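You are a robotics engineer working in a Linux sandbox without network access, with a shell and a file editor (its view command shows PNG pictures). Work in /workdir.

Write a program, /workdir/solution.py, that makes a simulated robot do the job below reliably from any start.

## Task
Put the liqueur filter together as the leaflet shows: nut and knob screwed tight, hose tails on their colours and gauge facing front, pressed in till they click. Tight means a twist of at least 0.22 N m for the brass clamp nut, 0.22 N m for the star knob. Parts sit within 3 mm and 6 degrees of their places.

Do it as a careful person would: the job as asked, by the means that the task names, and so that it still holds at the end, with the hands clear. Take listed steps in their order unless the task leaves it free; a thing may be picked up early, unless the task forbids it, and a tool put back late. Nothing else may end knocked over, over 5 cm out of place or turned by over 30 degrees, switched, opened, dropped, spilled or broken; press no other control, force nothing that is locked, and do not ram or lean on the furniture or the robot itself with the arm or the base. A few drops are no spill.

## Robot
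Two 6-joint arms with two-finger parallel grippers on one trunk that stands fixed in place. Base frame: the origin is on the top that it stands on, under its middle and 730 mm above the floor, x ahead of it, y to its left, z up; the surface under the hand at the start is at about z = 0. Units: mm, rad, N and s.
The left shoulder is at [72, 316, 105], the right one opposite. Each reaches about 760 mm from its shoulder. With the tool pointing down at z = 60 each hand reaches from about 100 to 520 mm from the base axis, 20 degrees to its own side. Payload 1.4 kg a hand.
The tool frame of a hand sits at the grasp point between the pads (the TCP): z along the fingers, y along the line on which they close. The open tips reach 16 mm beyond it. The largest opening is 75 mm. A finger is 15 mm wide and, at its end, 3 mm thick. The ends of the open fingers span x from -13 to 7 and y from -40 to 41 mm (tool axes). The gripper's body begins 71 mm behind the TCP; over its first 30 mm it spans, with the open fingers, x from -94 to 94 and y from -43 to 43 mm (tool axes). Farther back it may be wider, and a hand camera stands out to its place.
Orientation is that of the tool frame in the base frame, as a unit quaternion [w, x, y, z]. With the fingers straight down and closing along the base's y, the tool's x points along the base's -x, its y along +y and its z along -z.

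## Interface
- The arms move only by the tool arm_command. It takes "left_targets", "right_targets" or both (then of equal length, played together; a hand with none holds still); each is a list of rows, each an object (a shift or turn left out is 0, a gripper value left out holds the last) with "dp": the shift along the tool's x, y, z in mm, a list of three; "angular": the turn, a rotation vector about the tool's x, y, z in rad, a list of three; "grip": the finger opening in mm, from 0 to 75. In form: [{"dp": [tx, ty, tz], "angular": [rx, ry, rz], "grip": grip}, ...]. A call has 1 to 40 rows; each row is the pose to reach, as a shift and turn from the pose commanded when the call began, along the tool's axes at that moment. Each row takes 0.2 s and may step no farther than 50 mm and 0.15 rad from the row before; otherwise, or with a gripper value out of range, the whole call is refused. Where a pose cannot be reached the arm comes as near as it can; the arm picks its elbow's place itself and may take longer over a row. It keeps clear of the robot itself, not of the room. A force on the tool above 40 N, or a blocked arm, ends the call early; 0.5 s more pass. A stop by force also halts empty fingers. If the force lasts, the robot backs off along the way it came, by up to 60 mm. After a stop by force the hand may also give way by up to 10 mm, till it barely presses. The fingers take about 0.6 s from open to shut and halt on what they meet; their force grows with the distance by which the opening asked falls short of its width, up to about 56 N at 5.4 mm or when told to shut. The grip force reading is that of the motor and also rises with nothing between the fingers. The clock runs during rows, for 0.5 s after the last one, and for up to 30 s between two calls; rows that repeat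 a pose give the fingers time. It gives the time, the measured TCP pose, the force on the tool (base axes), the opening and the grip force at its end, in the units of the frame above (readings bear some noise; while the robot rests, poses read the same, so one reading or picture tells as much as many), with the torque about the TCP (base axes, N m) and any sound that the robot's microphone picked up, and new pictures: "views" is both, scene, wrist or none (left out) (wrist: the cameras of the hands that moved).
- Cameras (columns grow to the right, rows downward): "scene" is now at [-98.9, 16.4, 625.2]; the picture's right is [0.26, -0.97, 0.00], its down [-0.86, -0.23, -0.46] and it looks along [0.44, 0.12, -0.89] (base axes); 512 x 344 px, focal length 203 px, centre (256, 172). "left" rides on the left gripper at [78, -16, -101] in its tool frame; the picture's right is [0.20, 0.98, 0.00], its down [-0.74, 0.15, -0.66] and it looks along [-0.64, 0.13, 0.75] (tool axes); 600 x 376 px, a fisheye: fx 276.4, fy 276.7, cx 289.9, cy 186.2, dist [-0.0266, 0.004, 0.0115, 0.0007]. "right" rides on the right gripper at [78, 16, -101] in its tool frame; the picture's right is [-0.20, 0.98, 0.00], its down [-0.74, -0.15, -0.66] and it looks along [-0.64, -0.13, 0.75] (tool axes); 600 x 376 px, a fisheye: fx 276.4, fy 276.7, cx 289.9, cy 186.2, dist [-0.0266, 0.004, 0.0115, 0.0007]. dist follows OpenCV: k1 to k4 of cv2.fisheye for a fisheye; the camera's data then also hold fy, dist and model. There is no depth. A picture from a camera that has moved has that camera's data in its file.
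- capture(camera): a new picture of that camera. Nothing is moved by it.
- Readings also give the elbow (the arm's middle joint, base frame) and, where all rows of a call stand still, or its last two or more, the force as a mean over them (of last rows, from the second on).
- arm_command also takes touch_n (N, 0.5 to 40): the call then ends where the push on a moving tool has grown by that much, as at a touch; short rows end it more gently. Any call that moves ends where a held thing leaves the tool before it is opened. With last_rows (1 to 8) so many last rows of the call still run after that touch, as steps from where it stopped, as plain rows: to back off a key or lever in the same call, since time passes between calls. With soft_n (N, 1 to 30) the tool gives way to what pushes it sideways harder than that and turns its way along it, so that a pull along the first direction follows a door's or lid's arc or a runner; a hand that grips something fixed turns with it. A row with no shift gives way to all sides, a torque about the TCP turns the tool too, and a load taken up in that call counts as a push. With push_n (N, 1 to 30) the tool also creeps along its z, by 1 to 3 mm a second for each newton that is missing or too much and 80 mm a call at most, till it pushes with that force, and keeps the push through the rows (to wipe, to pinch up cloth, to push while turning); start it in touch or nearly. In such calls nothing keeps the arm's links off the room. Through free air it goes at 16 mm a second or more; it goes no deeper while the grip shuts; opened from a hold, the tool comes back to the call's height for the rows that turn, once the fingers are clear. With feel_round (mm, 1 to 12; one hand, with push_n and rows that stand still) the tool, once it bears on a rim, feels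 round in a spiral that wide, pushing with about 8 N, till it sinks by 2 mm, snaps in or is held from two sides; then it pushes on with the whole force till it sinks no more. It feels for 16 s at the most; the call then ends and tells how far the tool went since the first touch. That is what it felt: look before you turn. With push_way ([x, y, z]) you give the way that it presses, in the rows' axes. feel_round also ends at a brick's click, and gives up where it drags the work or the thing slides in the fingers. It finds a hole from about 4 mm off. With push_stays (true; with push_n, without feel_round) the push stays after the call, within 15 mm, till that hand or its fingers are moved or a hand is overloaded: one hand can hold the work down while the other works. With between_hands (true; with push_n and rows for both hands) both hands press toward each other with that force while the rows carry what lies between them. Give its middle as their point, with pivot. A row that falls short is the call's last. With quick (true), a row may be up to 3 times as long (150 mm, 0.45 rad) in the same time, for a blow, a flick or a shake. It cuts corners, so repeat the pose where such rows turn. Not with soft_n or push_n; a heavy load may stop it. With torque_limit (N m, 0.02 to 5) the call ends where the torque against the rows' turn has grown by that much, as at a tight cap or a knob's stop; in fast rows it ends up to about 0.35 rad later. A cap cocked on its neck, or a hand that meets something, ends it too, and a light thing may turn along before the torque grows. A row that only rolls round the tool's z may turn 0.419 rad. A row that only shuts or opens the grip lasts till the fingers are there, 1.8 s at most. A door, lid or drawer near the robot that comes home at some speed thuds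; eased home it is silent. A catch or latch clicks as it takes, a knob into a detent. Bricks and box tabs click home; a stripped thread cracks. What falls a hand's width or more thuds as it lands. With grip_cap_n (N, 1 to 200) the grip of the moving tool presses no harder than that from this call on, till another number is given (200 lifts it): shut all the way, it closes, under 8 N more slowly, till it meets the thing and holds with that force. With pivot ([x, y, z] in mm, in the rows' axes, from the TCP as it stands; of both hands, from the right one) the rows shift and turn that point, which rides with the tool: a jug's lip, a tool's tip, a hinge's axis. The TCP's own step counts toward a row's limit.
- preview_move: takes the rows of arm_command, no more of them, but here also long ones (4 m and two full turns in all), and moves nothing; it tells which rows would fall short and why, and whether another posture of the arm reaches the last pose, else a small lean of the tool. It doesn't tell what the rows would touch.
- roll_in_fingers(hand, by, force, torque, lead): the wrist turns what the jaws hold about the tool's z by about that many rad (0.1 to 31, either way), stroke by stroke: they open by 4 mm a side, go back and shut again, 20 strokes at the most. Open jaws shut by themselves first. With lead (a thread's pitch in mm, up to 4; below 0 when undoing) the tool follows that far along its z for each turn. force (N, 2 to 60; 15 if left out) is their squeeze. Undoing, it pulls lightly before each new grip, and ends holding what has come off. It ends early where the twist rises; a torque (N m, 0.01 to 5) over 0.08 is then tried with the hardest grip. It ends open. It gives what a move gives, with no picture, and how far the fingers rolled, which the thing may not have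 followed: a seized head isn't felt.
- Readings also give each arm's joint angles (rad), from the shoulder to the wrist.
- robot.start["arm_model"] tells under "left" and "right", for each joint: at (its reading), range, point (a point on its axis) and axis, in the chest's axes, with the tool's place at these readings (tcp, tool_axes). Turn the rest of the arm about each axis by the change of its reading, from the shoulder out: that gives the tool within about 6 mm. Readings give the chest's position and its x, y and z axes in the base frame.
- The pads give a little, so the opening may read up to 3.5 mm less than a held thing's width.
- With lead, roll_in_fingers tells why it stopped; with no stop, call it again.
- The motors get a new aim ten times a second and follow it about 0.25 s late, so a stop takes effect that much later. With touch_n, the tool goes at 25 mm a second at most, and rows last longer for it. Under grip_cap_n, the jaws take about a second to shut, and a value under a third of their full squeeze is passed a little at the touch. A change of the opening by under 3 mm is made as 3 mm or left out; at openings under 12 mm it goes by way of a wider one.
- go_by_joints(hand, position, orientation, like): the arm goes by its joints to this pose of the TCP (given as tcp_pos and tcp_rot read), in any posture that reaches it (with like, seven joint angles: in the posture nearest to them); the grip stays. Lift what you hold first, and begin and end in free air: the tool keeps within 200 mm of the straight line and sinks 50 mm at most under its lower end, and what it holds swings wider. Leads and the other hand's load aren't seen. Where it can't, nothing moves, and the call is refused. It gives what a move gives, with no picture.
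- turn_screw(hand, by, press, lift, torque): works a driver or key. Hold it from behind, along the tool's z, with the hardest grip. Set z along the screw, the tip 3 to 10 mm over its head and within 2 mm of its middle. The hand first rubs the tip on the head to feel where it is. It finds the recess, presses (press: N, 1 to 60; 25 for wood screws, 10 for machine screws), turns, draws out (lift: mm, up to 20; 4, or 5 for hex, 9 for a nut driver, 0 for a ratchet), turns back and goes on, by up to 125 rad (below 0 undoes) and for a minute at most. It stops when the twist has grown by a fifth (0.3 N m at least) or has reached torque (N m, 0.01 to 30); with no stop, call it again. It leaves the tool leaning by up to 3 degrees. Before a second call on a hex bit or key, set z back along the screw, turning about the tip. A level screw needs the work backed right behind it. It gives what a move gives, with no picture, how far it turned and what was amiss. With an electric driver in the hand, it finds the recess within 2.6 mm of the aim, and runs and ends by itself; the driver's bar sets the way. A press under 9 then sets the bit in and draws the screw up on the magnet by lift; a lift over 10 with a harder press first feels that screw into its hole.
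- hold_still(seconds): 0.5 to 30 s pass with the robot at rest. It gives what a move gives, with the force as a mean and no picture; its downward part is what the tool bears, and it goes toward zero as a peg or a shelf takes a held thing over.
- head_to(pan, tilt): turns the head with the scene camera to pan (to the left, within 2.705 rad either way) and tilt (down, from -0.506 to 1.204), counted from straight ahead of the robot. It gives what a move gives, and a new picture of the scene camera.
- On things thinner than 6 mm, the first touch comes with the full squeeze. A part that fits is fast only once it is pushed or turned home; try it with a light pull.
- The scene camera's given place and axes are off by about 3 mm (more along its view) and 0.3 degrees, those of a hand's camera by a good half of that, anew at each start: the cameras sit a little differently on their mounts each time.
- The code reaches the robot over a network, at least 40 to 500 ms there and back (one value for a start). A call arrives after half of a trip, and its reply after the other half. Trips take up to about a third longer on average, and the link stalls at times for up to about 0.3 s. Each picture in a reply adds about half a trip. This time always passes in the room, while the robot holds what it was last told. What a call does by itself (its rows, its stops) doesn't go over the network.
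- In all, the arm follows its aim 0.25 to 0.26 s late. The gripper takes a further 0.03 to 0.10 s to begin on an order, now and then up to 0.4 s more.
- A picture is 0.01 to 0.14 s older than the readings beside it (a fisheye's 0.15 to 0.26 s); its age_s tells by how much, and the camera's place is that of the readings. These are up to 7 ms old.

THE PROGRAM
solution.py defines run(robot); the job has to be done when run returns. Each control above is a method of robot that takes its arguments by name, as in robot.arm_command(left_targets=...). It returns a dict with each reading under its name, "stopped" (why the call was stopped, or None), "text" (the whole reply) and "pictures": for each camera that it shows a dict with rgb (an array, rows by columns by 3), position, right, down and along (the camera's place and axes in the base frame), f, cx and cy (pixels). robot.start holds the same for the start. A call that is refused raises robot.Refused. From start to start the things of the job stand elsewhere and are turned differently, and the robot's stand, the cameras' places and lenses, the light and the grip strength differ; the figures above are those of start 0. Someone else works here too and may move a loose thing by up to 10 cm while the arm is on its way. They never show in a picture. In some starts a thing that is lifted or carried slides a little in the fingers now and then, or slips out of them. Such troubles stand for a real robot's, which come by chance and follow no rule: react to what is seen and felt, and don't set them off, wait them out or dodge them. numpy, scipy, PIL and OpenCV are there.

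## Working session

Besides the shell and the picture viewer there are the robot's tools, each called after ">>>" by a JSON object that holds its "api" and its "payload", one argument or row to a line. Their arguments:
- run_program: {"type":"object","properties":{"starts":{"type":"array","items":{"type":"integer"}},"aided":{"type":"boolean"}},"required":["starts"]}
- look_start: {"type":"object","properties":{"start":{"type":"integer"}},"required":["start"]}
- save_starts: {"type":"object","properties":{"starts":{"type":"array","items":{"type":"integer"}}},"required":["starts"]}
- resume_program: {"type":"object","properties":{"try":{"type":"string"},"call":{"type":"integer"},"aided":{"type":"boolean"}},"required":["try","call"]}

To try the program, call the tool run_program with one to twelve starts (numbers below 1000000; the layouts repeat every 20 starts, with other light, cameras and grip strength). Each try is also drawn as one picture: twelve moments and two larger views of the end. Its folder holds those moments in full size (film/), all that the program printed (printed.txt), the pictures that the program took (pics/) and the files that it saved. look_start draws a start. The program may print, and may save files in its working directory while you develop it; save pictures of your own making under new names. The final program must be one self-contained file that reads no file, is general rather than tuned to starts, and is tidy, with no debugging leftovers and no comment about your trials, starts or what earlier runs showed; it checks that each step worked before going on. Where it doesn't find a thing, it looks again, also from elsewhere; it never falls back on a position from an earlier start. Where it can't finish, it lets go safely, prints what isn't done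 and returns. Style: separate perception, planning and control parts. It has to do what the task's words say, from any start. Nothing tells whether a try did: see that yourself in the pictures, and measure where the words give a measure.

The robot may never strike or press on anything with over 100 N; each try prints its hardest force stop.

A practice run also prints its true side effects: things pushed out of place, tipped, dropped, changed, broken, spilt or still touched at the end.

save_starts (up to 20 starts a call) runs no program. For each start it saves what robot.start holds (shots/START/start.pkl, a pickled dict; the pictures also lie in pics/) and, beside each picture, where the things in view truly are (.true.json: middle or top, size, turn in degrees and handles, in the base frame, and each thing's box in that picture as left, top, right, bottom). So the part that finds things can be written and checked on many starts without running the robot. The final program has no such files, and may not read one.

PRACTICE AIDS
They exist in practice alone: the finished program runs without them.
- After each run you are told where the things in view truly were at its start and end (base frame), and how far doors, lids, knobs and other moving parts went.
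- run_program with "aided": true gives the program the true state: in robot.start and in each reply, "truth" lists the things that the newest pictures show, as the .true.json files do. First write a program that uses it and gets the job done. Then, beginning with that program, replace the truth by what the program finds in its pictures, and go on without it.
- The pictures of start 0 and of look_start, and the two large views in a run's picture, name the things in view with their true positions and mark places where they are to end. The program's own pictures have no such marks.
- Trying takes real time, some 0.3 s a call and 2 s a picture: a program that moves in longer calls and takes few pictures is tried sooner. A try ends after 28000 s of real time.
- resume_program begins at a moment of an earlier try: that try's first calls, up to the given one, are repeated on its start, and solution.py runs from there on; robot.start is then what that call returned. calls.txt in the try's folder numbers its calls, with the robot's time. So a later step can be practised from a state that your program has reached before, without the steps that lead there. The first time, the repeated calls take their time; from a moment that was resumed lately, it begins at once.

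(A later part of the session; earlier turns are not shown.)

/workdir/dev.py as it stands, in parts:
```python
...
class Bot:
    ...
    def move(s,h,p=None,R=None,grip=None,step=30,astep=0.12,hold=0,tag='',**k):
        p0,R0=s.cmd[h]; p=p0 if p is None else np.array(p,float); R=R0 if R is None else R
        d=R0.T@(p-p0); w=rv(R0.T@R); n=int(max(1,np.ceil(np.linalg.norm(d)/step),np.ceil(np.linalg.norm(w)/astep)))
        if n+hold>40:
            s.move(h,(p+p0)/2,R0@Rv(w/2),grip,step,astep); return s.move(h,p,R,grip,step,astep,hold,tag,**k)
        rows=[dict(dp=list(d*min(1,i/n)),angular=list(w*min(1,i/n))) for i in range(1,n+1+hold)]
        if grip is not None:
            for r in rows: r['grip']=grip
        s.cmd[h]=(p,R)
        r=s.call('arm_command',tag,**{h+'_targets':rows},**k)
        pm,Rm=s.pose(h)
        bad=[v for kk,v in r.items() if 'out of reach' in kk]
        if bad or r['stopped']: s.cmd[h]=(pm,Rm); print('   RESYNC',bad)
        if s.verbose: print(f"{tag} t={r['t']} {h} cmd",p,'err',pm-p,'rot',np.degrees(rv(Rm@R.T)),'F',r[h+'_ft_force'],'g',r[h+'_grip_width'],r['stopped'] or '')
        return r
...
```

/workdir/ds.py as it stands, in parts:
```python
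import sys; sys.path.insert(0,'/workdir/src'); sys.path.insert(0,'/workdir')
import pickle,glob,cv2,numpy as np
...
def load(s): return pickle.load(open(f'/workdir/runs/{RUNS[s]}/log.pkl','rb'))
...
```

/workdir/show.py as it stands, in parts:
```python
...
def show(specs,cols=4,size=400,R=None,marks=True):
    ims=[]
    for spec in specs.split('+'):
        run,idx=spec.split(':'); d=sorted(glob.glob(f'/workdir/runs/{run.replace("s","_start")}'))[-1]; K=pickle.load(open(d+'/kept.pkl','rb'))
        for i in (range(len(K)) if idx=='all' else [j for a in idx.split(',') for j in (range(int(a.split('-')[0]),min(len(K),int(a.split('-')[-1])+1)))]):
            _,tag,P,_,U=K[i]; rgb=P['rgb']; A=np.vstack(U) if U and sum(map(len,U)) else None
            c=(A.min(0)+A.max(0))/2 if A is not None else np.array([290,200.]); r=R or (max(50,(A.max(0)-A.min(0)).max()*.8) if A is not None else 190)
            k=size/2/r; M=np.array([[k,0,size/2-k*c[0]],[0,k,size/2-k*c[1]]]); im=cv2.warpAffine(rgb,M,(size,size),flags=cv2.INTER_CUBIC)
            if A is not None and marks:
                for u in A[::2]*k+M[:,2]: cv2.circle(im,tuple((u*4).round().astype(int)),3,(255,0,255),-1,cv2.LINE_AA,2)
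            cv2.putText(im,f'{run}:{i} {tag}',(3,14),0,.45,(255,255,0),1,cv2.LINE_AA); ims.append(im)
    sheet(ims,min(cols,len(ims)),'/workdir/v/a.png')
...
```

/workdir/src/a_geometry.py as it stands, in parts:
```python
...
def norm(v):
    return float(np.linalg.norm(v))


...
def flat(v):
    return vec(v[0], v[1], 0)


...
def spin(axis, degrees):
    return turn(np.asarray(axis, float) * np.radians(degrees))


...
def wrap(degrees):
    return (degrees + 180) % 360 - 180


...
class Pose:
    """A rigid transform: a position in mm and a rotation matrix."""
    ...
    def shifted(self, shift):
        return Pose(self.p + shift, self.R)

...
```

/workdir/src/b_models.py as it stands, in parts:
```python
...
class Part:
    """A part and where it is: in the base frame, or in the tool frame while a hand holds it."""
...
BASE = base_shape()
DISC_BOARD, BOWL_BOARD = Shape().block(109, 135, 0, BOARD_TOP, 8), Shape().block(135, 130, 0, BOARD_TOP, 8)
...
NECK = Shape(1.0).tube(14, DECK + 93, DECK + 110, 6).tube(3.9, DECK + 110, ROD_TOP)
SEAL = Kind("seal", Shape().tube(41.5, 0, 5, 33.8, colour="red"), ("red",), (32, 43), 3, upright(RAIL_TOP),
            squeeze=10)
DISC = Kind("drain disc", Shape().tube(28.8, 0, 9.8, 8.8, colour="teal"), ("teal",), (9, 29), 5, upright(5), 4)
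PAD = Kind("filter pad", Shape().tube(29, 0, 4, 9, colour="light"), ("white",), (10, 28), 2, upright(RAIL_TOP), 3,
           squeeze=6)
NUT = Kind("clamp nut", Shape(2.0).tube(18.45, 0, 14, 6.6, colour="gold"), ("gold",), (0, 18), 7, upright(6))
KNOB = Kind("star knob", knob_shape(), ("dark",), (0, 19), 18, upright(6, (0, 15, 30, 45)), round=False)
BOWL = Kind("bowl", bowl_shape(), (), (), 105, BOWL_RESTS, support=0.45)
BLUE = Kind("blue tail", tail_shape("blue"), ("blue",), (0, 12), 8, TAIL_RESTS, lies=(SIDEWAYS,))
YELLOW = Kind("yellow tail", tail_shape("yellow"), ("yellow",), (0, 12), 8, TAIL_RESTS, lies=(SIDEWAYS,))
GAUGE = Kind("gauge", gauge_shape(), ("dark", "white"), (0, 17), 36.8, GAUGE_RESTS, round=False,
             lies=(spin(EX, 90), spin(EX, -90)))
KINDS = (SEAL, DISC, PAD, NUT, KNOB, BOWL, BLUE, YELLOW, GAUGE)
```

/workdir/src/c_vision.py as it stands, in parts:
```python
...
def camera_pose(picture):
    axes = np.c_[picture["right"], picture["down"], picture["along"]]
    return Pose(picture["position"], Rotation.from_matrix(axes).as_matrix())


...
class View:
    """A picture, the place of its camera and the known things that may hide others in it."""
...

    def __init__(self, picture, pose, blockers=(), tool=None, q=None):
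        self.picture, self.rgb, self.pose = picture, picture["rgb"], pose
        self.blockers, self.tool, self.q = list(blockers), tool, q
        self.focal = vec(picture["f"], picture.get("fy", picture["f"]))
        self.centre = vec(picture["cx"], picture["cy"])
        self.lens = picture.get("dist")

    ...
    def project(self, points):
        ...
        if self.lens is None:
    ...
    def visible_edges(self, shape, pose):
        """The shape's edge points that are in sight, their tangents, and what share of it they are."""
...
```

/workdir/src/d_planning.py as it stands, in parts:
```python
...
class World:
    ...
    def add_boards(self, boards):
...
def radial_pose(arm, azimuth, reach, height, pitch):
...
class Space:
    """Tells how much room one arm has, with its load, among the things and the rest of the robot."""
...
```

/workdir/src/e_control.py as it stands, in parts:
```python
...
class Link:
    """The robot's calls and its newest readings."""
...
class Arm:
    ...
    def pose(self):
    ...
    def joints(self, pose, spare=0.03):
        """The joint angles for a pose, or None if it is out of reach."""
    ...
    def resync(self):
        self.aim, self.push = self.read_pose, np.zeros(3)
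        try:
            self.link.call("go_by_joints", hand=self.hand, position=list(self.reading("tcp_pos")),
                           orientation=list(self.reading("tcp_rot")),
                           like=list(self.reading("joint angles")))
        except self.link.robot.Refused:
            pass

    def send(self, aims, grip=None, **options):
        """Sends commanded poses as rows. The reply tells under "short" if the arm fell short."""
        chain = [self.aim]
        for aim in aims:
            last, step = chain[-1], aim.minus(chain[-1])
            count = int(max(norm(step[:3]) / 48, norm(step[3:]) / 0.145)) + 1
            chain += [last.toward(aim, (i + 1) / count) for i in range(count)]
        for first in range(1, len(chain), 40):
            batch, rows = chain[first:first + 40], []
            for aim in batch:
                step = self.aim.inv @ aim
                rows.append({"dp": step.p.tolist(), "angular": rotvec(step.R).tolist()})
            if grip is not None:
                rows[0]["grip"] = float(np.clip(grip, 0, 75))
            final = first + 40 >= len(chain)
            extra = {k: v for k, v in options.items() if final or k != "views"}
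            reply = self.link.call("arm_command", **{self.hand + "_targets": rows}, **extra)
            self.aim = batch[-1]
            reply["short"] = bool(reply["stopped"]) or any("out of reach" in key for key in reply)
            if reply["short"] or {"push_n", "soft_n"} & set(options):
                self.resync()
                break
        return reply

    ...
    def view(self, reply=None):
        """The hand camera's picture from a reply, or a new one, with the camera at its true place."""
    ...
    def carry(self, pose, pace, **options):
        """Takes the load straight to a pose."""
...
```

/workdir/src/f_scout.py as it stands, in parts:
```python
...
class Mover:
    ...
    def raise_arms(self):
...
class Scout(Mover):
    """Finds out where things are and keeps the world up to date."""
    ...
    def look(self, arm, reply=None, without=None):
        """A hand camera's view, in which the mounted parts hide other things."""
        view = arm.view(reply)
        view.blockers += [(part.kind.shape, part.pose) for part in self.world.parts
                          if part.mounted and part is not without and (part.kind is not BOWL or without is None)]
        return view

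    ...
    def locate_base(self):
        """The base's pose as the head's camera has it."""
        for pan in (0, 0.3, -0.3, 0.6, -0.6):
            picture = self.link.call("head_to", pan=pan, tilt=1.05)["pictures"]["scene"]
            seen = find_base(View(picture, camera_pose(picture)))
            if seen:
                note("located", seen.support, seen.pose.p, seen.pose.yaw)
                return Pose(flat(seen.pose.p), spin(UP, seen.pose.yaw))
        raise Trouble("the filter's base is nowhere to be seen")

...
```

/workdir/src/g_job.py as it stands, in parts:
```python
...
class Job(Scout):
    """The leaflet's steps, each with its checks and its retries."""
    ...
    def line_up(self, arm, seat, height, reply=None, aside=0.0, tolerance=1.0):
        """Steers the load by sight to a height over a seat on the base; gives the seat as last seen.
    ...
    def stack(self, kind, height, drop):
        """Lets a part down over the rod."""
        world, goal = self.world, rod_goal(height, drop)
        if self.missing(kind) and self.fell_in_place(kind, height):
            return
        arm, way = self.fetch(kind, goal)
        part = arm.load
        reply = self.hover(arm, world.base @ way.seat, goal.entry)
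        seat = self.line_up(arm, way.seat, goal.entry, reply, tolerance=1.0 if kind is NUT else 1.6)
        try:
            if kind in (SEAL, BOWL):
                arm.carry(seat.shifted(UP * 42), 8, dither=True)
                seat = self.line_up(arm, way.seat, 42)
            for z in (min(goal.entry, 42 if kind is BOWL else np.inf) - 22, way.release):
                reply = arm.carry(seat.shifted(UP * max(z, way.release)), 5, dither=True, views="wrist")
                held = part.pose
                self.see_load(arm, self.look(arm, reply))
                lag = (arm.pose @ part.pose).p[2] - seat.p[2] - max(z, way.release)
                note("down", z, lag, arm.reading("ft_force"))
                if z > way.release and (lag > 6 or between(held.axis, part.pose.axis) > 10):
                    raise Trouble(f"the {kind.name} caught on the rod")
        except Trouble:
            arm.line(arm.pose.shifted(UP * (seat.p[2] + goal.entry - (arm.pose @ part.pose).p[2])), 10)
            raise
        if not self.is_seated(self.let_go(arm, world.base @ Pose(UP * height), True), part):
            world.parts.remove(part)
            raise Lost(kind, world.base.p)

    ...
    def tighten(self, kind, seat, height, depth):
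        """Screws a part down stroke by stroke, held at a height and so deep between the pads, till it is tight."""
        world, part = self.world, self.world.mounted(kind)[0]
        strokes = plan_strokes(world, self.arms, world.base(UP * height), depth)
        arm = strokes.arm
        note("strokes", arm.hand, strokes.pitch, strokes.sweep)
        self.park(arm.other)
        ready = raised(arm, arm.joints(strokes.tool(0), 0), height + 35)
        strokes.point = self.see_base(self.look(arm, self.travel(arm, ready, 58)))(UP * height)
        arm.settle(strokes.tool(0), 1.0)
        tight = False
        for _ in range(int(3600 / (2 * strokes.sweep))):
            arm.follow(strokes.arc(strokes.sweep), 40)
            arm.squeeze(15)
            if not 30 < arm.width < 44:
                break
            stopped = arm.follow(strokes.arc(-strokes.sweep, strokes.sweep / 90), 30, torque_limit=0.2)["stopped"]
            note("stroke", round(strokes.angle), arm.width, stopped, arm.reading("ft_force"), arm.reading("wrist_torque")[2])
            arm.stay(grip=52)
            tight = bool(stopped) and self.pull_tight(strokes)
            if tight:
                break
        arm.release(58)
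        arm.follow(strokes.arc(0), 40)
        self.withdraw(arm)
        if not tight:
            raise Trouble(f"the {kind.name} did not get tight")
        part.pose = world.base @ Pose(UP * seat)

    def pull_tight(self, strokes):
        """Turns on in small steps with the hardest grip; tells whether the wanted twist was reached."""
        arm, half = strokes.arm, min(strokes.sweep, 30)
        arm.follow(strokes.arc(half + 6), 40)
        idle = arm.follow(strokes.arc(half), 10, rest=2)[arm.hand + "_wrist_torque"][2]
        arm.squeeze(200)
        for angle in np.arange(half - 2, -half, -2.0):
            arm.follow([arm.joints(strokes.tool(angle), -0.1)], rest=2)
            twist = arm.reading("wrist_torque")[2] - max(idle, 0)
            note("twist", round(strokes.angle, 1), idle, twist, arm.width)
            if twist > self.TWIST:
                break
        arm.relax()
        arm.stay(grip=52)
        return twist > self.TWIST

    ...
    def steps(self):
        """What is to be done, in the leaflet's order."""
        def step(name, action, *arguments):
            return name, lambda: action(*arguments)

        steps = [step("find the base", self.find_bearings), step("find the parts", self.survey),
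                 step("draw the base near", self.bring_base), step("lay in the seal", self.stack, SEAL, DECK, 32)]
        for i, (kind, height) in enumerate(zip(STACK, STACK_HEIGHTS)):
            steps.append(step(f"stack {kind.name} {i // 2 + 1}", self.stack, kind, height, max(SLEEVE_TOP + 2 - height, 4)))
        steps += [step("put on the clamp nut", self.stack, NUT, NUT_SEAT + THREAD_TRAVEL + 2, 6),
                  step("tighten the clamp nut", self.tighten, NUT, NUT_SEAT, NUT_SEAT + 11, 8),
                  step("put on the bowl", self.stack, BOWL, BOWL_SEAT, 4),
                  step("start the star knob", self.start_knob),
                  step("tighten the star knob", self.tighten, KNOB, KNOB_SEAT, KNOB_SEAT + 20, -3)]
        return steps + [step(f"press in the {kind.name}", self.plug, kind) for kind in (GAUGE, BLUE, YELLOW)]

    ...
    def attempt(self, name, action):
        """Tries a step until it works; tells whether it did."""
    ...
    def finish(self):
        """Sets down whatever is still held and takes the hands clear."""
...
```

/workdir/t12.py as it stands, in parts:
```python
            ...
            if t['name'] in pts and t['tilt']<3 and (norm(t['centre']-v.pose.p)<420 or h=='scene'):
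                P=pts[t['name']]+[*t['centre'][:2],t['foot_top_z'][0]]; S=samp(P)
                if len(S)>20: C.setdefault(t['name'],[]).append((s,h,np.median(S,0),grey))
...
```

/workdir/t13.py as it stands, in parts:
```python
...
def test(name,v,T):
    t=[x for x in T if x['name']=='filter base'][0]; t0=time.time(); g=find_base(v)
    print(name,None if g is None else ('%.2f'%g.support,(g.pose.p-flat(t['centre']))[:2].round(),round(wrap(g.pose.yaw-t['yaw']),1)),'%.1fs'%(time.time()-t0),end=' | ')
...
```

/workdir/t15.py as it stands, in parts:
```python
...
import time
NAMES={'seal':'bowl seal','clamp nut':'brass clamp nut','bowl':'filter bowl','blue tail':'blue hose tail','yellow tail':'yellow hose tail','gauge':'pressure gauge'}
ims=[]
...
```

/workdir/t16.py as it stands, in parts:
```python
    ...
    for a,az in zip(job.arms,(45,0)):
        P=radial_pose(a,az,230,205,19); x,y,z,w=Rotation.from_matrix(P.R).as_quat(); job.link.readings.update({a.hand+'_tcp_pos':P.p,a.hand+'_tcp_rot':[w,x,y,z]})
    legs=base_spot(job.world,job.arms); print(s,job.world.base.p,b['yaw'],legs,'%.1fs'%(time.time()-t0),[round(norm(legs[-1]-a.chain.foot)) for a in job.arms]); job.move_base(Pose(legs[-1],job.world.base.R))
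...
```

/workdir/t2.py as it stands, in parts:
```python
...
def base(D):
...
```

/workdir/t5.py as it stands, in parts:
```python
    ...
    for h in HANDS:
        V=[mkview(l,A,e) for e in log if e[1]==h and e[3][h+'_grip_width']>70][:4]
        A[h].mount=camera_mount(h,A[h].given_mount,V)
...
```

```bash
cd /workdir; python3 - <<'E'
p='src/f_scout.py'; s=open(p).read()
s=s.replace('''        view.blockers += [(part.kind.shape, part.pose) for part in self.world.parts
                          if part.mounted and part is not without and (part.kind is not BOWL or without is None)]
''','''        view.blockers += [(part.kind.shape, part.pose) for part in self.world.parts if part.mounted and part is not without]
''')
open(p,'w').write(s)
p='src/g_job.py'; s=open(p).read()
s=s.replace('''            if kind in (SEAL, BOWL):
                arm.carry(seat.shifted(UP * 42), 8, dither=True)
                seat = self.line_up(arm, way.seat, 42)
            for z in (min(goal.entry, 42 if kind is BOWL else np.inf) - 22, way.release):
''','''            top = 42 if kind in (SEAL, BOWL) else goal.entry
            if top < goal.entry:
                arm.carry(seat.shifted(UP * top), 8, dither=True)
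                seat = self.line_up(arm, way.seat, top)
            for z in sorted({max(top - 22, way.release), way.release}, reverse=True):
''')
s=s.replace("seat.shifted(UP * max(z, way.release)), 5","seat.shifted(UP * z), 5").replace("- seat.p[2] - max(z, way.release)","- seat.p[2] - z")
open(p,'w').write(s)
E
cat > devrun.py <<'E'
"""Development wrapper: notes, kept pictures, checkpoints, truth comparisons."""
import sys,builtins,pickle,time,traceback,os; sys.path.insert(0,"/workdir/src"); sys.path.insert(0,"/workdir")
import numpy as np,cv2
np.set_printoptions(precision=1,suppress=True,linewidth=200)
LOG=[]; KEPT=[]; CLOCK=[None]; TRUTH={}; STOP=[None]
def note(*a):
    t=CLOCK[0].readings['t'] if CLOCK[0] else 0
    LOG.append('%5.0f '%t+' '.join('%.2f'%x if isinstance(x,float) else str(x) for x in a).replace('array','').replace('np.float64',''))
def keep(v,items=(),tag=''):
    P=dict(v.picture); P['rgb']=cv2.imencode('.png',P['rgb'])[1]
    KEPT.append((len(LOG),tag,P,(v.pose.p,v.pose.R),[v.project(p(v.visible_edges(s,p)[0])) for s,p in items],
                 dict(tool=v.tool,items=[(SHN.get(id(s)),p) for s,p in items],blockers=[(SHN.get(id(s),HANDW.get(id(s))),p) for s,p in v.blockers],truth=TRUTH.get('last'))))
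    if LOG: LOG[-1]+=' #%d'%(len(KEPT)-1)
builtins.note=note; builtins.keep=keep; builtins.DEG=np.array([1,1,1,57.3,57.3,57.3])
from g_job import *
import c_vision,e_control,b_models
NAMES={'bowl seal':SEAL,'drain disc':DISC,'filter pad':PAD,'brass clamp nut':NUT,'star knob':KNOB,'filter bowl':BOWL,'blue hose tail':BLUE,'yellow hose tail':YELLOW,'pressure gauge':GAUGE}
RN={v:k for k,v in NAMES.items()}
SHN={id(k.shape):k.name for k in KINDS}; SHN.update({id(BASE):'base',id(NECK):'neck'}); HANDW={}
_hs=e_control.hand_shape
def hs(h,w):
    s=_hs(h,w); HANDW[id(s)]=(h,w); return s
e_control.hand_shape=hs
def shape_of(n): return hs(*n) if isinstance(n,tuple) else {'base':BASE,'neck':NECK,**{k.name:k.shape for k in KINDS}}[n]
def kept_view(K):
    P=dict(K[2]); P['rgb']=cv2.imdecode(P['rgb'],1); X=K[5]
    return View(P,Pose(*K[3]),[(shape_of(n),p) for n,p in X['blockers']],X['tool'])
TRACE=[]; _call=Link.call
def traced(self,name,**k):
    r=_call(self,name,**k); h=k.get('hand') or ('left' if 'left_targets' in k else 'right' if 'right_targets' in k else None)
    if r.get('truth') and r.get('pictures'):
        TRUTH['last']=r['truth']
        for x in r['truth']:
            if x['name']=='filter base': TRUTH['base']=x
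    if h:
        odd={a:b for a,b in r.items() if not a.startswith(('left_','right_','chest','head')) and 'allow a turn' not in a and a not in('t','text','pictures','truth','stopped')}
        TRACE.append('%d %.1f %s %s n%d %s -> p%s w%.1f g%.0f F%s T%s %s %s'%(len(TRACE),r['t'],name[:4],h[0],len(k.get(h+'_targets',[])),{a:b for a,b in k.items() if 'targets' not in a and a not in('hand','like','position','orientation','views')} or '',np.array(r[h+'_tcp_pos']),r[h+'_grip_width'],r[h+'_grip_force'],np.array(r[h+'_ft_force']),r[h+'_wrist_torque'],r['stopped'] or '',odd or ''))
        if r['stopped'] and 'torque_limit' not in k: note('STOPPED',r['stopped'][:150])
        if r.get('heard'): note('HEARD',r['heard'])
    else: TRACE.append('%d %s'%(len(TRACE),name))
    return r
Link.call=traced
def true_of(kind,near):
    xs=[x for x in TRUTH.get('last',[]) if x['name']==RN[kind]]
    return min(xs,key=lambda x:norm(vec(*x['centre'])-near),default=None)
def tell(tag,kind,middle,ref=None):
    x=true_of(kind,middle)
    if x and 'base' in TRUTH:
        b=TRUTH['base']; B=Pose(flat(b['centre']),spin(UP,b['yaw'])); c=vec(*x['centre'])
        note('   TRUE',tag,kind.name,(c-middle) if ref is None else B.inv(c)-ref*[1,1,0],'tilt',x.get('tilt'),'yaw',round(wrap(x['yaw']-b['yaw'])),x.get('foot_top_z'))
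_lu=Job.line_up
def lu(self,arm,seat,*a,**k):
    r=_lu(self,arm,seat,*a,**k); tell('lined',arm.load.kind,arm.pose(arm.load.middle),seat.p); return r
Job.line_up=lu
_lg=Job.let_go
def lg(self,arm,pose,mounted):
    part=arm.load; r=_lg(self,arm,pose,mounted); tell('let go',part.kind,part.middle,self.world.base.inv(pose.p) if mounted else None); return r
Job.let_go=lg
def checkpoint(job,name):
    pk=lambda p:p and (p.kind.name,p.pose,p.mounted); w=job.world
    st={k:v for k,v in job.link.start.items() if k not in('truth','pictures')}; st['pictures']={h:{k:v for k,v in p.items() if k!='rgb'} for h,p in job.link.start['pictures'].items()}
    CKS[name]=pickle.dumps((st,{k:v for k,v in job.link.readings.items() if k not in('truth','pictures')},[{k:(pk(v) if k=='load' else v) for k,v in vars(a).items() if k not in('link','other')} for a in job.arms],
        dict(base=w.base,parts=[pk(p) for p in w.parts],boards=[(s is BOWL_BOARD,p) for s,p in w.boards])))
CKS={}
def restore(robot,path,index):
    st,rd,A,W=pickle.loads(pickle.load(open(path+'/cks.pkl','rb'))[index]); up=lambda p:p and Part([k for k in KINDS if k.name==p[0]][0],p[1],p[2])
    class R: start=st
    job=Job(R); job.link.readings.update(rd)
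    if robot: job.link.robot=robot; job.link.readings.update(robot.start)
    for a,d in zip(job.arms,A): vars(a).update(d); a.load=up(a.load)
    w=job.world; w.base=W['base']; w.parts=[up(p) for p in W['parts']]; w.add_boards([(BOWL_BOARD if b else DISC_BOARD,p) for b,p in W['boards']]); return job
def main(robot,path=None,first=0,last=99):
    job=restore(robot,path,first) if path else Job(robot); CLOCK[0]=job.link; t0=time.process_time(); said=builtins.print; builtins.print=lambda *a,**k:None; out='done'
    try:
        if not path: job.raise_arms()
        for i,(name,action) in enumerate(job.steps()):
            if first<=i<=last:
                checkpoint(job,i); note('STEP',i,name,'t=%.1f'%job.link.readings['t'])
                if not job.attempt(name,action): out='FAILED '+name; break
        checkpoint(job,last+1); note('END','t=%.1f'%job.link.readings['t'])
        if last==99: job.finish()
    except Exception: note('CRASH',traceback.format_exc()); out='CRASH'
    builtins.print=said
    open('trace.txt','w').write('\n'.join(TRACE)+'\n'); open('log.txt','w').write('\n'.join(LOG)+'\n'); pickle.dump(CKS,open('cks.pkl','wb')); pickle.dump(KEPT,open('kept.pkl','wb')); print(out,'cpu %.0f'%(time.process_time()-t0))
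E
cat > solution.py <<'E'
import sys; sys.path.insert(0,"/workdir")
import devrun
def run(robot): devrun.main(robot)
E
python3 - <<'E'
s=open('/workdir/show.py').read()
s=s.replace("_,tag,P,_,U=K[i]; rgb=P['rgb'];","_,tag,P,_,U=K[i][:5]; rgb=cv2.imdecode(P['rgb'],1);")
open('/workdir/show.py','w').write(s)
E
cat > lg.sh <<'E'
#!/bin/bash
# lg.sh RUN : summary of troubles
for d in /workdir/runs/$1_start*; do echo "== $(basename $d) $(tail -1 $d/printed.txt) $(grep END $d/log.txt)"; grep -E "TROUBLE|CRASH|STOPPED|Error" $d/log.txt | cut -c1-${2:-150} | head -${3:-8}; done
E
chmod +x lg.sh; python3 -c "import devrun"; df -h /workdir | tail -1
```

```text
/dev/vda        252G  2.3G   79G   3% /
```

>>> {"api": "run_program", "payload": {
  "starts": [0,9,13],
  "aided": true
}}

```text
start 0: the program ran to its end; ended at 1087 s after 354 calls; force stops 0; side effects: none; picture: runs/036_start0/film.png
truly, at the start (base frame, mm): filter base middle [303.0, 155.0, 81.0], turned -98.0 degrees; drain disc middle [362.0, 519.0, 13.0], turned 88.0 degrees; filter pad middle [287.0, 522.0, 18.0], turned 88.0 degrees; drain disc middle [358.0, 430.0, 13.0], turned 88.0 degrees; filter pad middle [284.0, 432.0, 18.0], turned 88.0 degrees; drain disc middle [355.0, 340.0, 13.0], turned 88.0 degrees; filter pad middle [280.0, 343.0, 18.0], turned 88.0 degrees; drain disc middle [56.0, 467.0, 5.0], turned -107.0 degrees; bowl seal middle [322.0, -73.0, 19.0], turned 94.0 degrees; filter bowl middle [395.0, -250.0, 60.0], turned -129.0 degrees; brass clamp nut middle [209.0, 435.0, 15.0], turned 88.0 degrees; star knob middle [205.0, 345.0, 21.0], turned 88.0 degrees; blue hose tail middle [207.0, -73.0, 33.0], turned -86.0 degrees; yellow hose tail middle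 [211.0, -143.0, 33.0], turned -86.0 degrees; pressure gauge middle [216.0, -212.0, 44.0], turned -86.0 degrees; disc board middle [284.0, 432.0, 11.0], turned -92.0 degrees
truly, at the end (base frame, mm): filter base middle [303.0, 155.0, 81.0], turned -98.0 degrees; drain disc middle [302.0, 156.0, 57.0], turned 46.0 degrees; filter pad middle [303.0, 155.0, 92.0], turned 16.0 degrees; drain disc middle [302.0, 155.0, 71.0], turned 46.0 degrees; filter pad middle [302.0, 154.0, 64.0], turned 45.0 degrees; drain disc middle [302.0, 155.0, 85.0], turned 46.0 degrees; filter pad middle [303.0, 155.0, 78.0], turned 46.0 degrees; drain disc middle [56.0, 467.0, 5.0], turned -107.0 degrees; bowl seal middle [302.0, 154.0, 43.0], turned 64.0 degrees; filter bowl middle [396.0, -251.0, 60.0], turned -129.0 degrees; brass clamp nut middle [209.0, 435.0, 15.0], turned 88.0 degrees; star knob middle [205.0, 345.0, 21.0], turned 88.0 degrees; blue hose tail middle [208.0, -72.0, 33.0], turned -87.0 degrees; yellow hose tail middle [212.0, -142.0, 33.0], turned -87.0 degrees; pressure gauge middle [217.0, -212.0, 44.0], turned -87.0 degrees; disc board middle [284.0, 432.0, 11.0], turned -92.0 degrees
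FAILED stack drain disc 4 cpu 128

start 9: the program ran to its end; ended at 472 s after 148 calls; force stops 0; side effects: none; picture: runs/036_start9/film.png
truly, at the start (base frame, mm): filter base middle [351.0, -2.0, 81.0], turned -88.0 degrees; drain disc middle [412.0, 420.0, 13.0], turned -80.0 degrees; filter pad middle [313.0, 381.0, 18.0], turned 90.0 degrees; drain disc middle [406.0, 334.0, 13.0], turned 68.0 degrees; filter pad middle [313.0, 291.0, 18.0], turned 90.0 degrees; drain disc middle [389.0, 201.0, 13.0], turned 90.0 degrees; filter pad middle [314.0, 201.0, 18.0], turned 90.0 degrees; drain disc middle [112.0, 418.0, 5.0], turned -10.0 degrees; bowl seal middle [383.0, -219.0, 19.0], turned 90.0 degrees; filter bowl middle [454.0, -325.0, 60.0], turned 15.0 degrees; brass clamp nut middle [223.0, 269.0, 15.0], turned 76.0 degrees; star knob middle [239.0, 201.0, 21.0], turned 90.0 degrees; blue hose tail middle [268.0, -211.0, 33.0], turned -90.0 degrees; yellow hose tail middle [239.0, -297.0, 20.0], turned 92.0 degrees; pressure gauge middle [268.0, -351.0, 44.0], turned -90.0 degrees; bowl board middle [353.0, -281.0, 10.0], turned -90.0 degrees
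truly, at the end (base frame, mm): filter base middle [351.0, -2.0, 81.0], turned -88.0 degrees; drain disc middle [412.0, 420.0, 13.0], turned -80.0 degrees; filter pad middle [313.0, 381.0, 18.0], turned 90.0 degrees; drain disc middle [406.0, 334.0, 13.0], turned 68.0 degrees; filter pad middle [313.0, 291.0, 18.0], turned 90.0 degrees; drain disc middle [389.0, 201.0, 13.0], turned 90.0 degrees; filter pad middle [314.0, 201.0, 18.0], turned 90.0 degrees; drain disc middle [112.0, 418.0, 5.0], turned -10.0 degrees; bowl seal middle [383.0, -219.0, 19.0], turned 90.0 degrees; filter bowl middle [454.0, -325.0, 60.0], turned 15.0 degrees; brass clamp nut middle [223.0, 269.0, 15.0], turned 76.0 degrees; star knob middle [239.0, 201.0, 21.0], turned 90.0 degrees; blue hose tail middle [268.0, -211.0, 33.0], turned -90.0 degrees; yellow hose tail middle [239.0, -297.0, 20.0], turned 92.0 degrees; pressure gauge middle [268.0, -351.0, 44.0], turned -90.0 degrees; bowl board middle [353.0, -281.0, 10.0], turned -90.0 degrees
FAILED find the parts cpu 58

start 13: the program ran to its end; ended at 466 s after 112 calls; force stops 0; side effects: none; picture: runs/036_start13/film.png
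truly, at the start (base frame, mm): filter base middle [394.0, -189.0, 81.0], turned 95.0 degrees; drain disc middle [434.0, 204.0, 13.0], turned -97.0 degrees; filter pad middle [341.0, 202.0, 18.0], turned 89.0 degrees; drain disc middle [415.0, 111.0, 13.0], turned 89.0 degrees; filter pad middle [340.0, 112.0, 18.0], turned 89.0 degrees; drain disc middle [414.0, 21.0, 13.0], turned 89.0 degrees; filter pad middle [339.0, 22.0, 18.0], turned 89.0 degrees; drain disc middle [110.0, 131.0, 5.0], turned -129.0 degrees; bowl seal middle [356.0, -413.0, 19.0], turned 91.0 degrees; filter bowl middle [329.0, -588.0, 60.0], turned -119.0 degrees; brass clamp nut middle [265.0, 112.0, 15.0], turned 89.0 degrees; star knob middle [264.0, 22.0, 21.0], turned 89.0 degrees; blue hose tail middle [255.0, -351.0, 20.0], turned -64.0 degrees; yellow hose tail middle [243.0, -478.0, 33.0], turned -89.0 degrees; pressure gauge middle [244.0, -548.0, 44.0], turned -89.0 degrees; disc board middle [340.0, 112.0, 11.0], turned -91.0 degrees
truly, at the end (base frame, mm): filter base middle [315.0, -176.0, 81.0], turned 101.0 degrees; drain disc middle [434.0, 204.0, 13.0], turned -97.0 degrees; filter pad middle [371.0, -21.0, 13.0], turned 87.0 degrees; drain disc middle [415.0, 111.0, 13.0], turned 89.0 degrees; filter pad middle [340.0, 112.0, 18.0], turned 89.0 degrees; drain disc middle [414.0, 21.0, 13.0], turned 89.0 degrees; filter pad middle [339.0, 22.0, 18.0], turned 90.0 degrees; drain disc middle [315.0, -176.0, 57.0], turned 153.0 degrees; bowl seal middle [314.0, -176.0, 43.0], turned 100.0 degrees; filter bowl middle [329.0, -588.0, 60.0], turned -119.0 degrees; brass clamp nut middle [265.0, 112.0, 15.0], turned 89.0 degrees; star knob middle [264.0, 22.0, 21.0],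 turned 89.0 degrees; blue hose tail middle [255.0, -351.0, 20.0], turned -64.0 degrees; yellow hose tail middle [243.0, -478.0, 33.0], turned -89.0 degrees; pressure gauge middle [244.0, -548.0, 44.0], turned -89.0 degrees; bowl board middle [328.0, -477.0, 10.0], turned -89.0 degrees
FAILED stack drain disc 2 cpu 194
```

```bash
cd /workdir; ./lg.sh 036; grep -v " rate " runs/036_start0/log.txt | cut -c1-170 | sed -n 1,75p
```

```text
== 036_start0 FAILED stack drain disc 4 cpu 128  1084 END t=1084.1
  198 STOPPED stopped in row 6 (left hand): the held thing left the tool; the commanded pose is now the measured one
  199 TROUBLE lay in the seal the seal did not come up with the hand
  494 STOPPED stopped in row 4 (left hand): the held thing left the tool; the commanded pose is now the measured one
  494 TROUBLE stack drain disc 2 the left arm was stopped on its way
  818 TROUBLE stack drain disc 4 the drain disc is nowhere to be seen
  871 TROUBLE stack drain disc 4 the drain disc is nowhere to be seen
  925 TROUBLE stack drain disc 4 the drain disc is nowhere to be seen
  979 TROUBLE stack drain disc 4 the drain disc is nowhere to be seen
== 036_start13 FAILED stack drain disc 2 cpu 194   466 END t=465.8
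  314 TROUBLE stack drain disc 1 the drain disc is gone from where it was
  352 STOPPED stopped in row 12 (left hand): the held thing left the tool; the commanded pose is now the measured one
  353 TROUBLE stack filter pad 1 the left arm was stopped on its way
  367 TROUBLE stack drain disc 2 no hand can bring the drain disc to its place
  388 TROUBLE stack drain disc 2 no hand can bring the drain disc to its place
  408 TROUBLE stack drain disc 2 no hand can bring the drain disc to its place
  427 TROUBLE stack drain disc 2 no hand can bring the drain disc to its place
  446 TROUBLE stack drain disc 2 no hand can bring the drain disc to its place
== 036_start9 FAILED find the parts cpu 58   470 END t=469.7
  130 TROUBLE find the parts there is no free way for the arm
  198 TROUBLE find the parts there is no free way for the arm
  266 TROUBLE find the parts there is no free way for the arm
  334 TROUBLE find the parts there is no free way for the arm
  402 TROUBLE find the parts there is no free way for the arm
  470 TROUBLE find the parts there is no free way for the arm
    5 STEP 0 find the base t=4.7
    6 located 0.67 [304.6 158.1   0. ] -97.54
   16 cal left 0.80 0.92
   16 cal left 0.79 0.99
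   16 cal left 0.79 0.75
   28 cal right 0.75 0.97
   28 cal right 0.75 0.99
   28 cal right 0.79 0.80
   32 errors [-0.1 -0.2 -0.1 -4.4  1.  -3.8] [-18.4  -4.2   1.7]
   32 errors [ 0.   0.   0.2  1.9 -0.2 -1.8] [ 7.7  0.1 -2.5]
   32 STEP 1 find the parts t=32.4
   53 boards [[((0.55), ([ 268., -140.,    0.])), ((0.43), ([284., 428.,   0.])), ((0.29), ([288., 508.,   0.])), ((0.27), ([288., 596.,   0.]))], [((0.75), ([ 292., -140
   55 found seal [(([321.8, -75.7,  15.1]), 1)]
   55 found drain disc [(([355.6, 337.9,  12.1]), 1), (([358.3, 431.7,  12.5]), 1), (([361.6, 521.7,  13.5]), 1)]
   55 found filter pad [(([282.7, 434.1,  18.6]), 1), (([280.3, 341. ,  18. ]), 0), (([286. , 524.3,  19.5]), 1)]
   55 found clamp nut []
   55 found star knob []
   55 found bowl [(([ 395.1, -253.1,   54.5]), 1)]
   55 found blue tail [(([207.1, -73. ,  25.8]), 2)]
   55 found yellow tail [(([ 210.2, -144.5,   28.9]), 1)]
   55 found gauge [(([ 215.8, -214.6,   39.6]), 1)]
  104 found drain disc []
  104 found clamp nut []
  104 found star knob []
  126 found drain disc []
  126 found clamp nut [(([208.3, 434.8,  17.8]), 4)]
  126 found star knob []
  149 found drain disc []
  149 found star knob []
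  171 found drain disc []
  171 found star knob []
  171 STEP 2 draw the base near t=171.2
  171 spot [303.8 154.3   0. ] -97.54 [273.8 134.3   0. ] 0.38
  171 STEP 3 lay in the seal t=171.2
  171 plan seal [321.8 -75.7  15.1] left 1.79 (42, -90, 7.5) direct
  185 see seal 0.95 0.93 1.00 [ 3.2 -0.9  6.9 -0.  -0.2  0. ] #7
  189 see seal 0.94 0.91 0.97 [-0.7 -0.  -0.  -0.   0.1 -0. ] #8
  194 at [-0.5  0.7  0.1 -0.2 -0.1 -0.2]
  196 width 6.90 38.80
  198 STOPPED stopped in row 6 (left hand): the held thing left the tool; the commanded pose is now the measured one
  199 TROUBLE lay in the seal the seal did not come up with the hand
  207 located 0.68 [304.7 158.    0. ] -97.55
  215 base 0.80 0.94 [-0.3  0.4  0.3  0.   0.2  0.3] #9
  215 seated 0.00 0.30 1.00 [ 3.3 -1.1  5.3 -4.   2.8  0.2] #10
  215 base 0.83 0.80 [-1.7 -1.7 -0.3  0.   0.2 -0.3] #11
  215 seated 0.00 0.32 0.98 [ 2.8 -1.2  4.1  1.6  4.5 -0.1] #12
  223 found seal [(([315.8, -77.3,  16.4]), 1)]
  223 plan seal [315.8 -77.3  16.4] right 2.00 (35, -90, 7.5) direct
  229 see seal 0.96 0.96 1.00 [ 3.3  2.5 -1.3  0.9 -0.3 -0. ] #13
  237 see seal 0.95 0.96 0.96 [-0.5  0.8  0.5  0.  -0.  -0. ] #14
  242 at [ 0.3  1.9 -0.2  0.2  0.1  0.1]
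  244 width 6.70 6.50
  246 load 0.89 0.87 [-3.3 -0.3  2.9 -0.4  0.2  0.3] #15
  251 load 0.89 0.87 [ 0.1  0.   0.1  0.1  0.  -0.1] #16
  251 base 0.73 0.38 [ 1.5  0.8  0.7 -0.   0.1 -0.5] #17
  255 load 0.84 0.87 [ 0.   0.   0.1  0.  -0.  -0. ] #18
  255 base 0.81 0.40 [-0.3  0.3  1.3 -0.   0.1  0.1] #19
  255 off [-0.8  1.   1.9  0.7 -0.1 -0.1]
  255    TRUE lined seal [  0.3  -2.  175. ] tilt 1 yaw 162 [172.0, 178.0]
  262 load 0.81 0.87 [ 0.1 -0.   0.1 -0.1 -0.   0. ] #20
  262 base 0.73 0.48 [-1.2  2.3  0.8  0.2 -0.1  0.1] #21
  266 load 0.77 0.87 [ 0.1 -0.1 -0.2  0.1 -0.  -0. ] #22
  266 base 0.75 0.47 [ 0.9 -0.5  0.9  0.2 -0.  -0.1] #23
  266 off [-1.6  0.3 -2.8 -0.3 -0.  -0. ]
  270 load 0.79 0.87 [-0.   0.1  0.2  0.  -0.  -0. ] #24
  270 base 0.75 0.49 [ 0.3 -1.1  0.5  0.1  0.  -0. ] #25
  270 off [-1.3  1.7  1.4 -0.   0.1  0.1]
  273 load 0.79 0.87 [ 0.1 -0.  -0.1  0.  -0.  -0. ] #26
  273 base 0.72 0.48 [-0.5  1.2  0.8  0.2 -0.1  0. ] #27
  273 off [ 0.4 -0.6 -0.5  0.  -0.2  0.1]
  273    TRUE lined seal [ 1.1 -0.9 84. ] tilt 0 yaw 162 [81.0, 87.0]
  278 load 0.78 0.87 [ 0.1 -0.  -0.1  0.1  0.1 -0.1] #28
  278 down 32.00 0.88 [0.1, 0.8, 0.7]
  281    TRUE let go seal [ 1.1 -0.9 43. ] tilt 0 yaw 162 [40.0, 45.0]
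  281 base 0.76 0.67 [-0.2  0.2  0.7  0.1  0.1  0.3] #29
```

```bash
cd /workdir; grep -v " rate " runs/036_start0/log.txt | cut -c1-150 | sed -n '76,400p' | grep -vE " (load|base|at|width) " | head -70; python3 - <<'E'
from devrun import *
job=restore(None,'runs/036_start0',1)
for arm,side in zip(job.arms,(1,-1)):
    for az,pl in Scout.INNER+Scout.OUTER:
        q=arm.joints(radial_pose(arm,side*az,*pl)); print(arm.hand,az,pl,q is not None and (round(Space(job.world,arm,other_parked=True).gap(q,75)),), end=' | ')
    print(np.degrees(arm.offset))
E
```

```text
  281 seated 0.63 0.66 1.00 [ 0.  -1.2  0.4  0.3 -0.3 -0.1] #30
  281 STEP 4 stack drain disc 1 t=280.8
  291 seated 0.00 0.57 1.00 [-5.7  2.5 -4.1 -2.1 -2.8 -0.2] #32
  291 seated 0.00 0.59 1.00 [-5.7  2.2 -1.9 -2.2 -2.3 -0.1] #34
  308 found drain disc []
  308 found star knob []
  331 found drain disc []
  331 found star knob []
  331 plan drain disc [361.6 521.7  13.5] left 0.84 (35, 8.5) direct
  338 see drain disc 0.90 0.96 1.00 [-1.6  1.   2.7 -0.8  0.1 -0. ] #35
  342 see drain disc 0.87 0.92 1.00 [-0.3 -0.4 -0.2  0.  -0.1 -0. ] #36
  363 off [ 0.4 -0.6  1.2 -0.3 -0.4 -0.3]
  363    TRUE lined drain disc [  1.    0.1 176. ] tilt 0 yaw 143 [170.0, 181.0]
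  368 down 95.90 -3.52 [0.8, 0.4, -0.4]
  375 down 6.31 1.06 [-1.1, -0.2, 0.3]
  378    TRUE let go drain disc [-0.9 -1.1 57. ] tilt 0 yaw 144 [52.0, 62.0]
  378 seated 0.85 0.83 1.00 [-0.   0.4 -0.4 -0.3 -0.   0.1] #45
  378 STEP 5 stack filter pad 1 t=378.5
  378 plan filter pad [282.7 434.1  18.6] left 0.72 (35, 3) direct
  386 see filter pad 0.84 0.83 1.00 [ 0.2 -1.4  2.1 -0.3  0.3  0. ] #46
  390 see filter pad 0.81 0.82 1.00 [-0.9  1.3 -0.4  0.   0.   0. ] #47
  410 off [ 0.3 -0.4 -0.8 -0.2  0.3 -0.3]
  410    TRUE lined filter pad [  1.    0.1 171. ] tilt 0 yaw 143 [168.0, 173.0]
  415 down 85.90 -0.65 [0.9, -0.4, 0.8]
  422 down 6.22 -0.14 [-0.1, 0.7, 0.2]
  425    TRUE let go filter pad [ 0.1 -1.  64. ] tilt 0 yaw 143 [62.0, 66.0]
  425 seated 0.82 0.83 0.70 [-0.2 -0.3  0.  -0.2 -0.4 -0. ] #56
  425 STEP 6 stack drain disc 2 t=425.1
  430 seated 0.00 0.64 0.39 [-2.7  1.5 -9.3  0.7  1.7 -0.1] #58
  430 seated 0.00 0.00 0.00 [-1.8  0.1 -9.2 -1.  -1.5  0. ] #60
  448 found drain disc []
  448 found star knob []
  471 found drain disc []
  471 found star knob []
  471 plan drain disc [358.3 431.7  12.5] left 0.44 (28, 8.5) direct
  478 see drain disc 0.90 0.91 1.00 [-0.6 -0.5  1.9 -1.   0.5 -0. ] #61
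  482 see drain disc 0.90 0.92 1.00 [-0.5 -0.4  0.3 -0.  -0.  -0. ] #62
  494 STOPPED stopped in row 4 (left hand): the held thing left the tool; the commanded pose is now the measured one
  494 short stopped in row 4 (left hand): the held thing left the tool; the commanded pose is now the measured one []
  494 TROUBLE stack drain disc 2 the left arm was stopped on its way
  499 located 0.68 [304.5 157.7   0. ] -97.57
  507 seated 0.00 0.77 0.63 [-1.9  0.7 -8.3 -0.9 -1.   0. ] #65
  507 seated 0.00 0.70 0.77 [-0.7  1.8 -7.5 -0.9 -0.7  0. ] #67
  512 found drain disc [(([374.2, 405.4,  12.3]), 1)]
  530 found drain disc []
  530 found star knob []
  553 found drain disc []
  553 found star knob []
  553 plan drain disc [374.2 405.4  12.3] left 0.44 (28, 8.5) direct
  560 see drain disc 0.89 0.93 1.00 [-0.7  0.6  1.1 -0.2  0.8  0. ] #68
  564 see drain disc 0.85 0.88 1.00 [-0.8  0.2  0.3  0.   0.   0. ] #69
  582 off [ 0.5  0.9 -0.9  0.3  0.3  0.2]
  582    TRUE lined drain disc [  0.   0. 173.] tilt 0 yaw 135 [168.0, 178.0]
  587 down 81.90 1.94 [0.0, 0.2, -0.2]
  594 down 6.05 -4.70 [0.0, 0.1, -0.1]
  598    TRUE let go drain disc [ 0.1 -1.  71. ] tilt 0 yaw 144 [66.0, 76.0]
  598 seated 0.81 0.78 0.70 [-0.5 -0.1 -0.2 -0.2  0.7 -0. ] #78
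  598 STEP 7 stack filter pad 2 t=597.5
  598 plan filter pad [280.3 341.   18. ] left 0.34 (28, 3) direct
  604 see filter pad 0.87 0.85 1.00 [-0.7  0.9  0.9  0.2  0.1  0. ] #79
  608 see filter pad 0.87 0.89 1.00 [-0.3  1.3  0.   0.  -0.   0. ] #80
  627 off [ 0.6 -0.7  0.1 -0.  -0.1  0. ]
  627    TRUE lined filter pad [  1.    0.1 171. ] tilt 0 yaw 144 [169.0, 173.0]
  632 down 71.90 -1.49 [1.2, -0.6, 0.2]
  638 down 0.00 3.85 [-0.5, 0.8, 1.0]
  642    TRUE let go filter pad [ 0.  0. 78.] tilt 0 yaw 144 [76.0, 80.0]
  642 seated 0.81 0.84 0.68 [ 0.4 -0.3  0.2 -0.1 -0.2 -0. ] #89
  642 STEP 8 stack drain disc 3 t=641.9
  647 seated 0.00 0.65 0.88 [-3.8  1.5 -6.4 -0.7 -0.3 -0. ] #91
  647 seated 0.00 0.00 0.00 [-0.8  0.4 -9.6 -0.9 -1.2  0. ] #93
left -85 (165, 170, 0) False | left -30 (165, 170, 0) False | left -35 (230, 205, 19) (30,) | left 0 (230, 205, 19) (30,) | left 35 (230, 205, 19) (30,) | left 30 (165, 170, 0) False | left 85 (165, 170, 0) False | left 125 (165, 170, 0) False | [-0.1 -0.2 -0.1 -4.4  1.  -3.8]
right -85 (165, 170, 0) (30,) | right -30 (165, 170, 0) (30,) | right -35 (230, 205, 19) (30,) | right 0 (230, 205, 19) (30,) | right 35 (230, 205, 19) (-84,) | right 30 (165, 170, 0) (-47,) | right 85 (165, 170, 0) (-157,) | right 125 (165, 170, 0) (-125,) | [ 0.   0.   0.2  1.9 -0.2 -1.8]
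```

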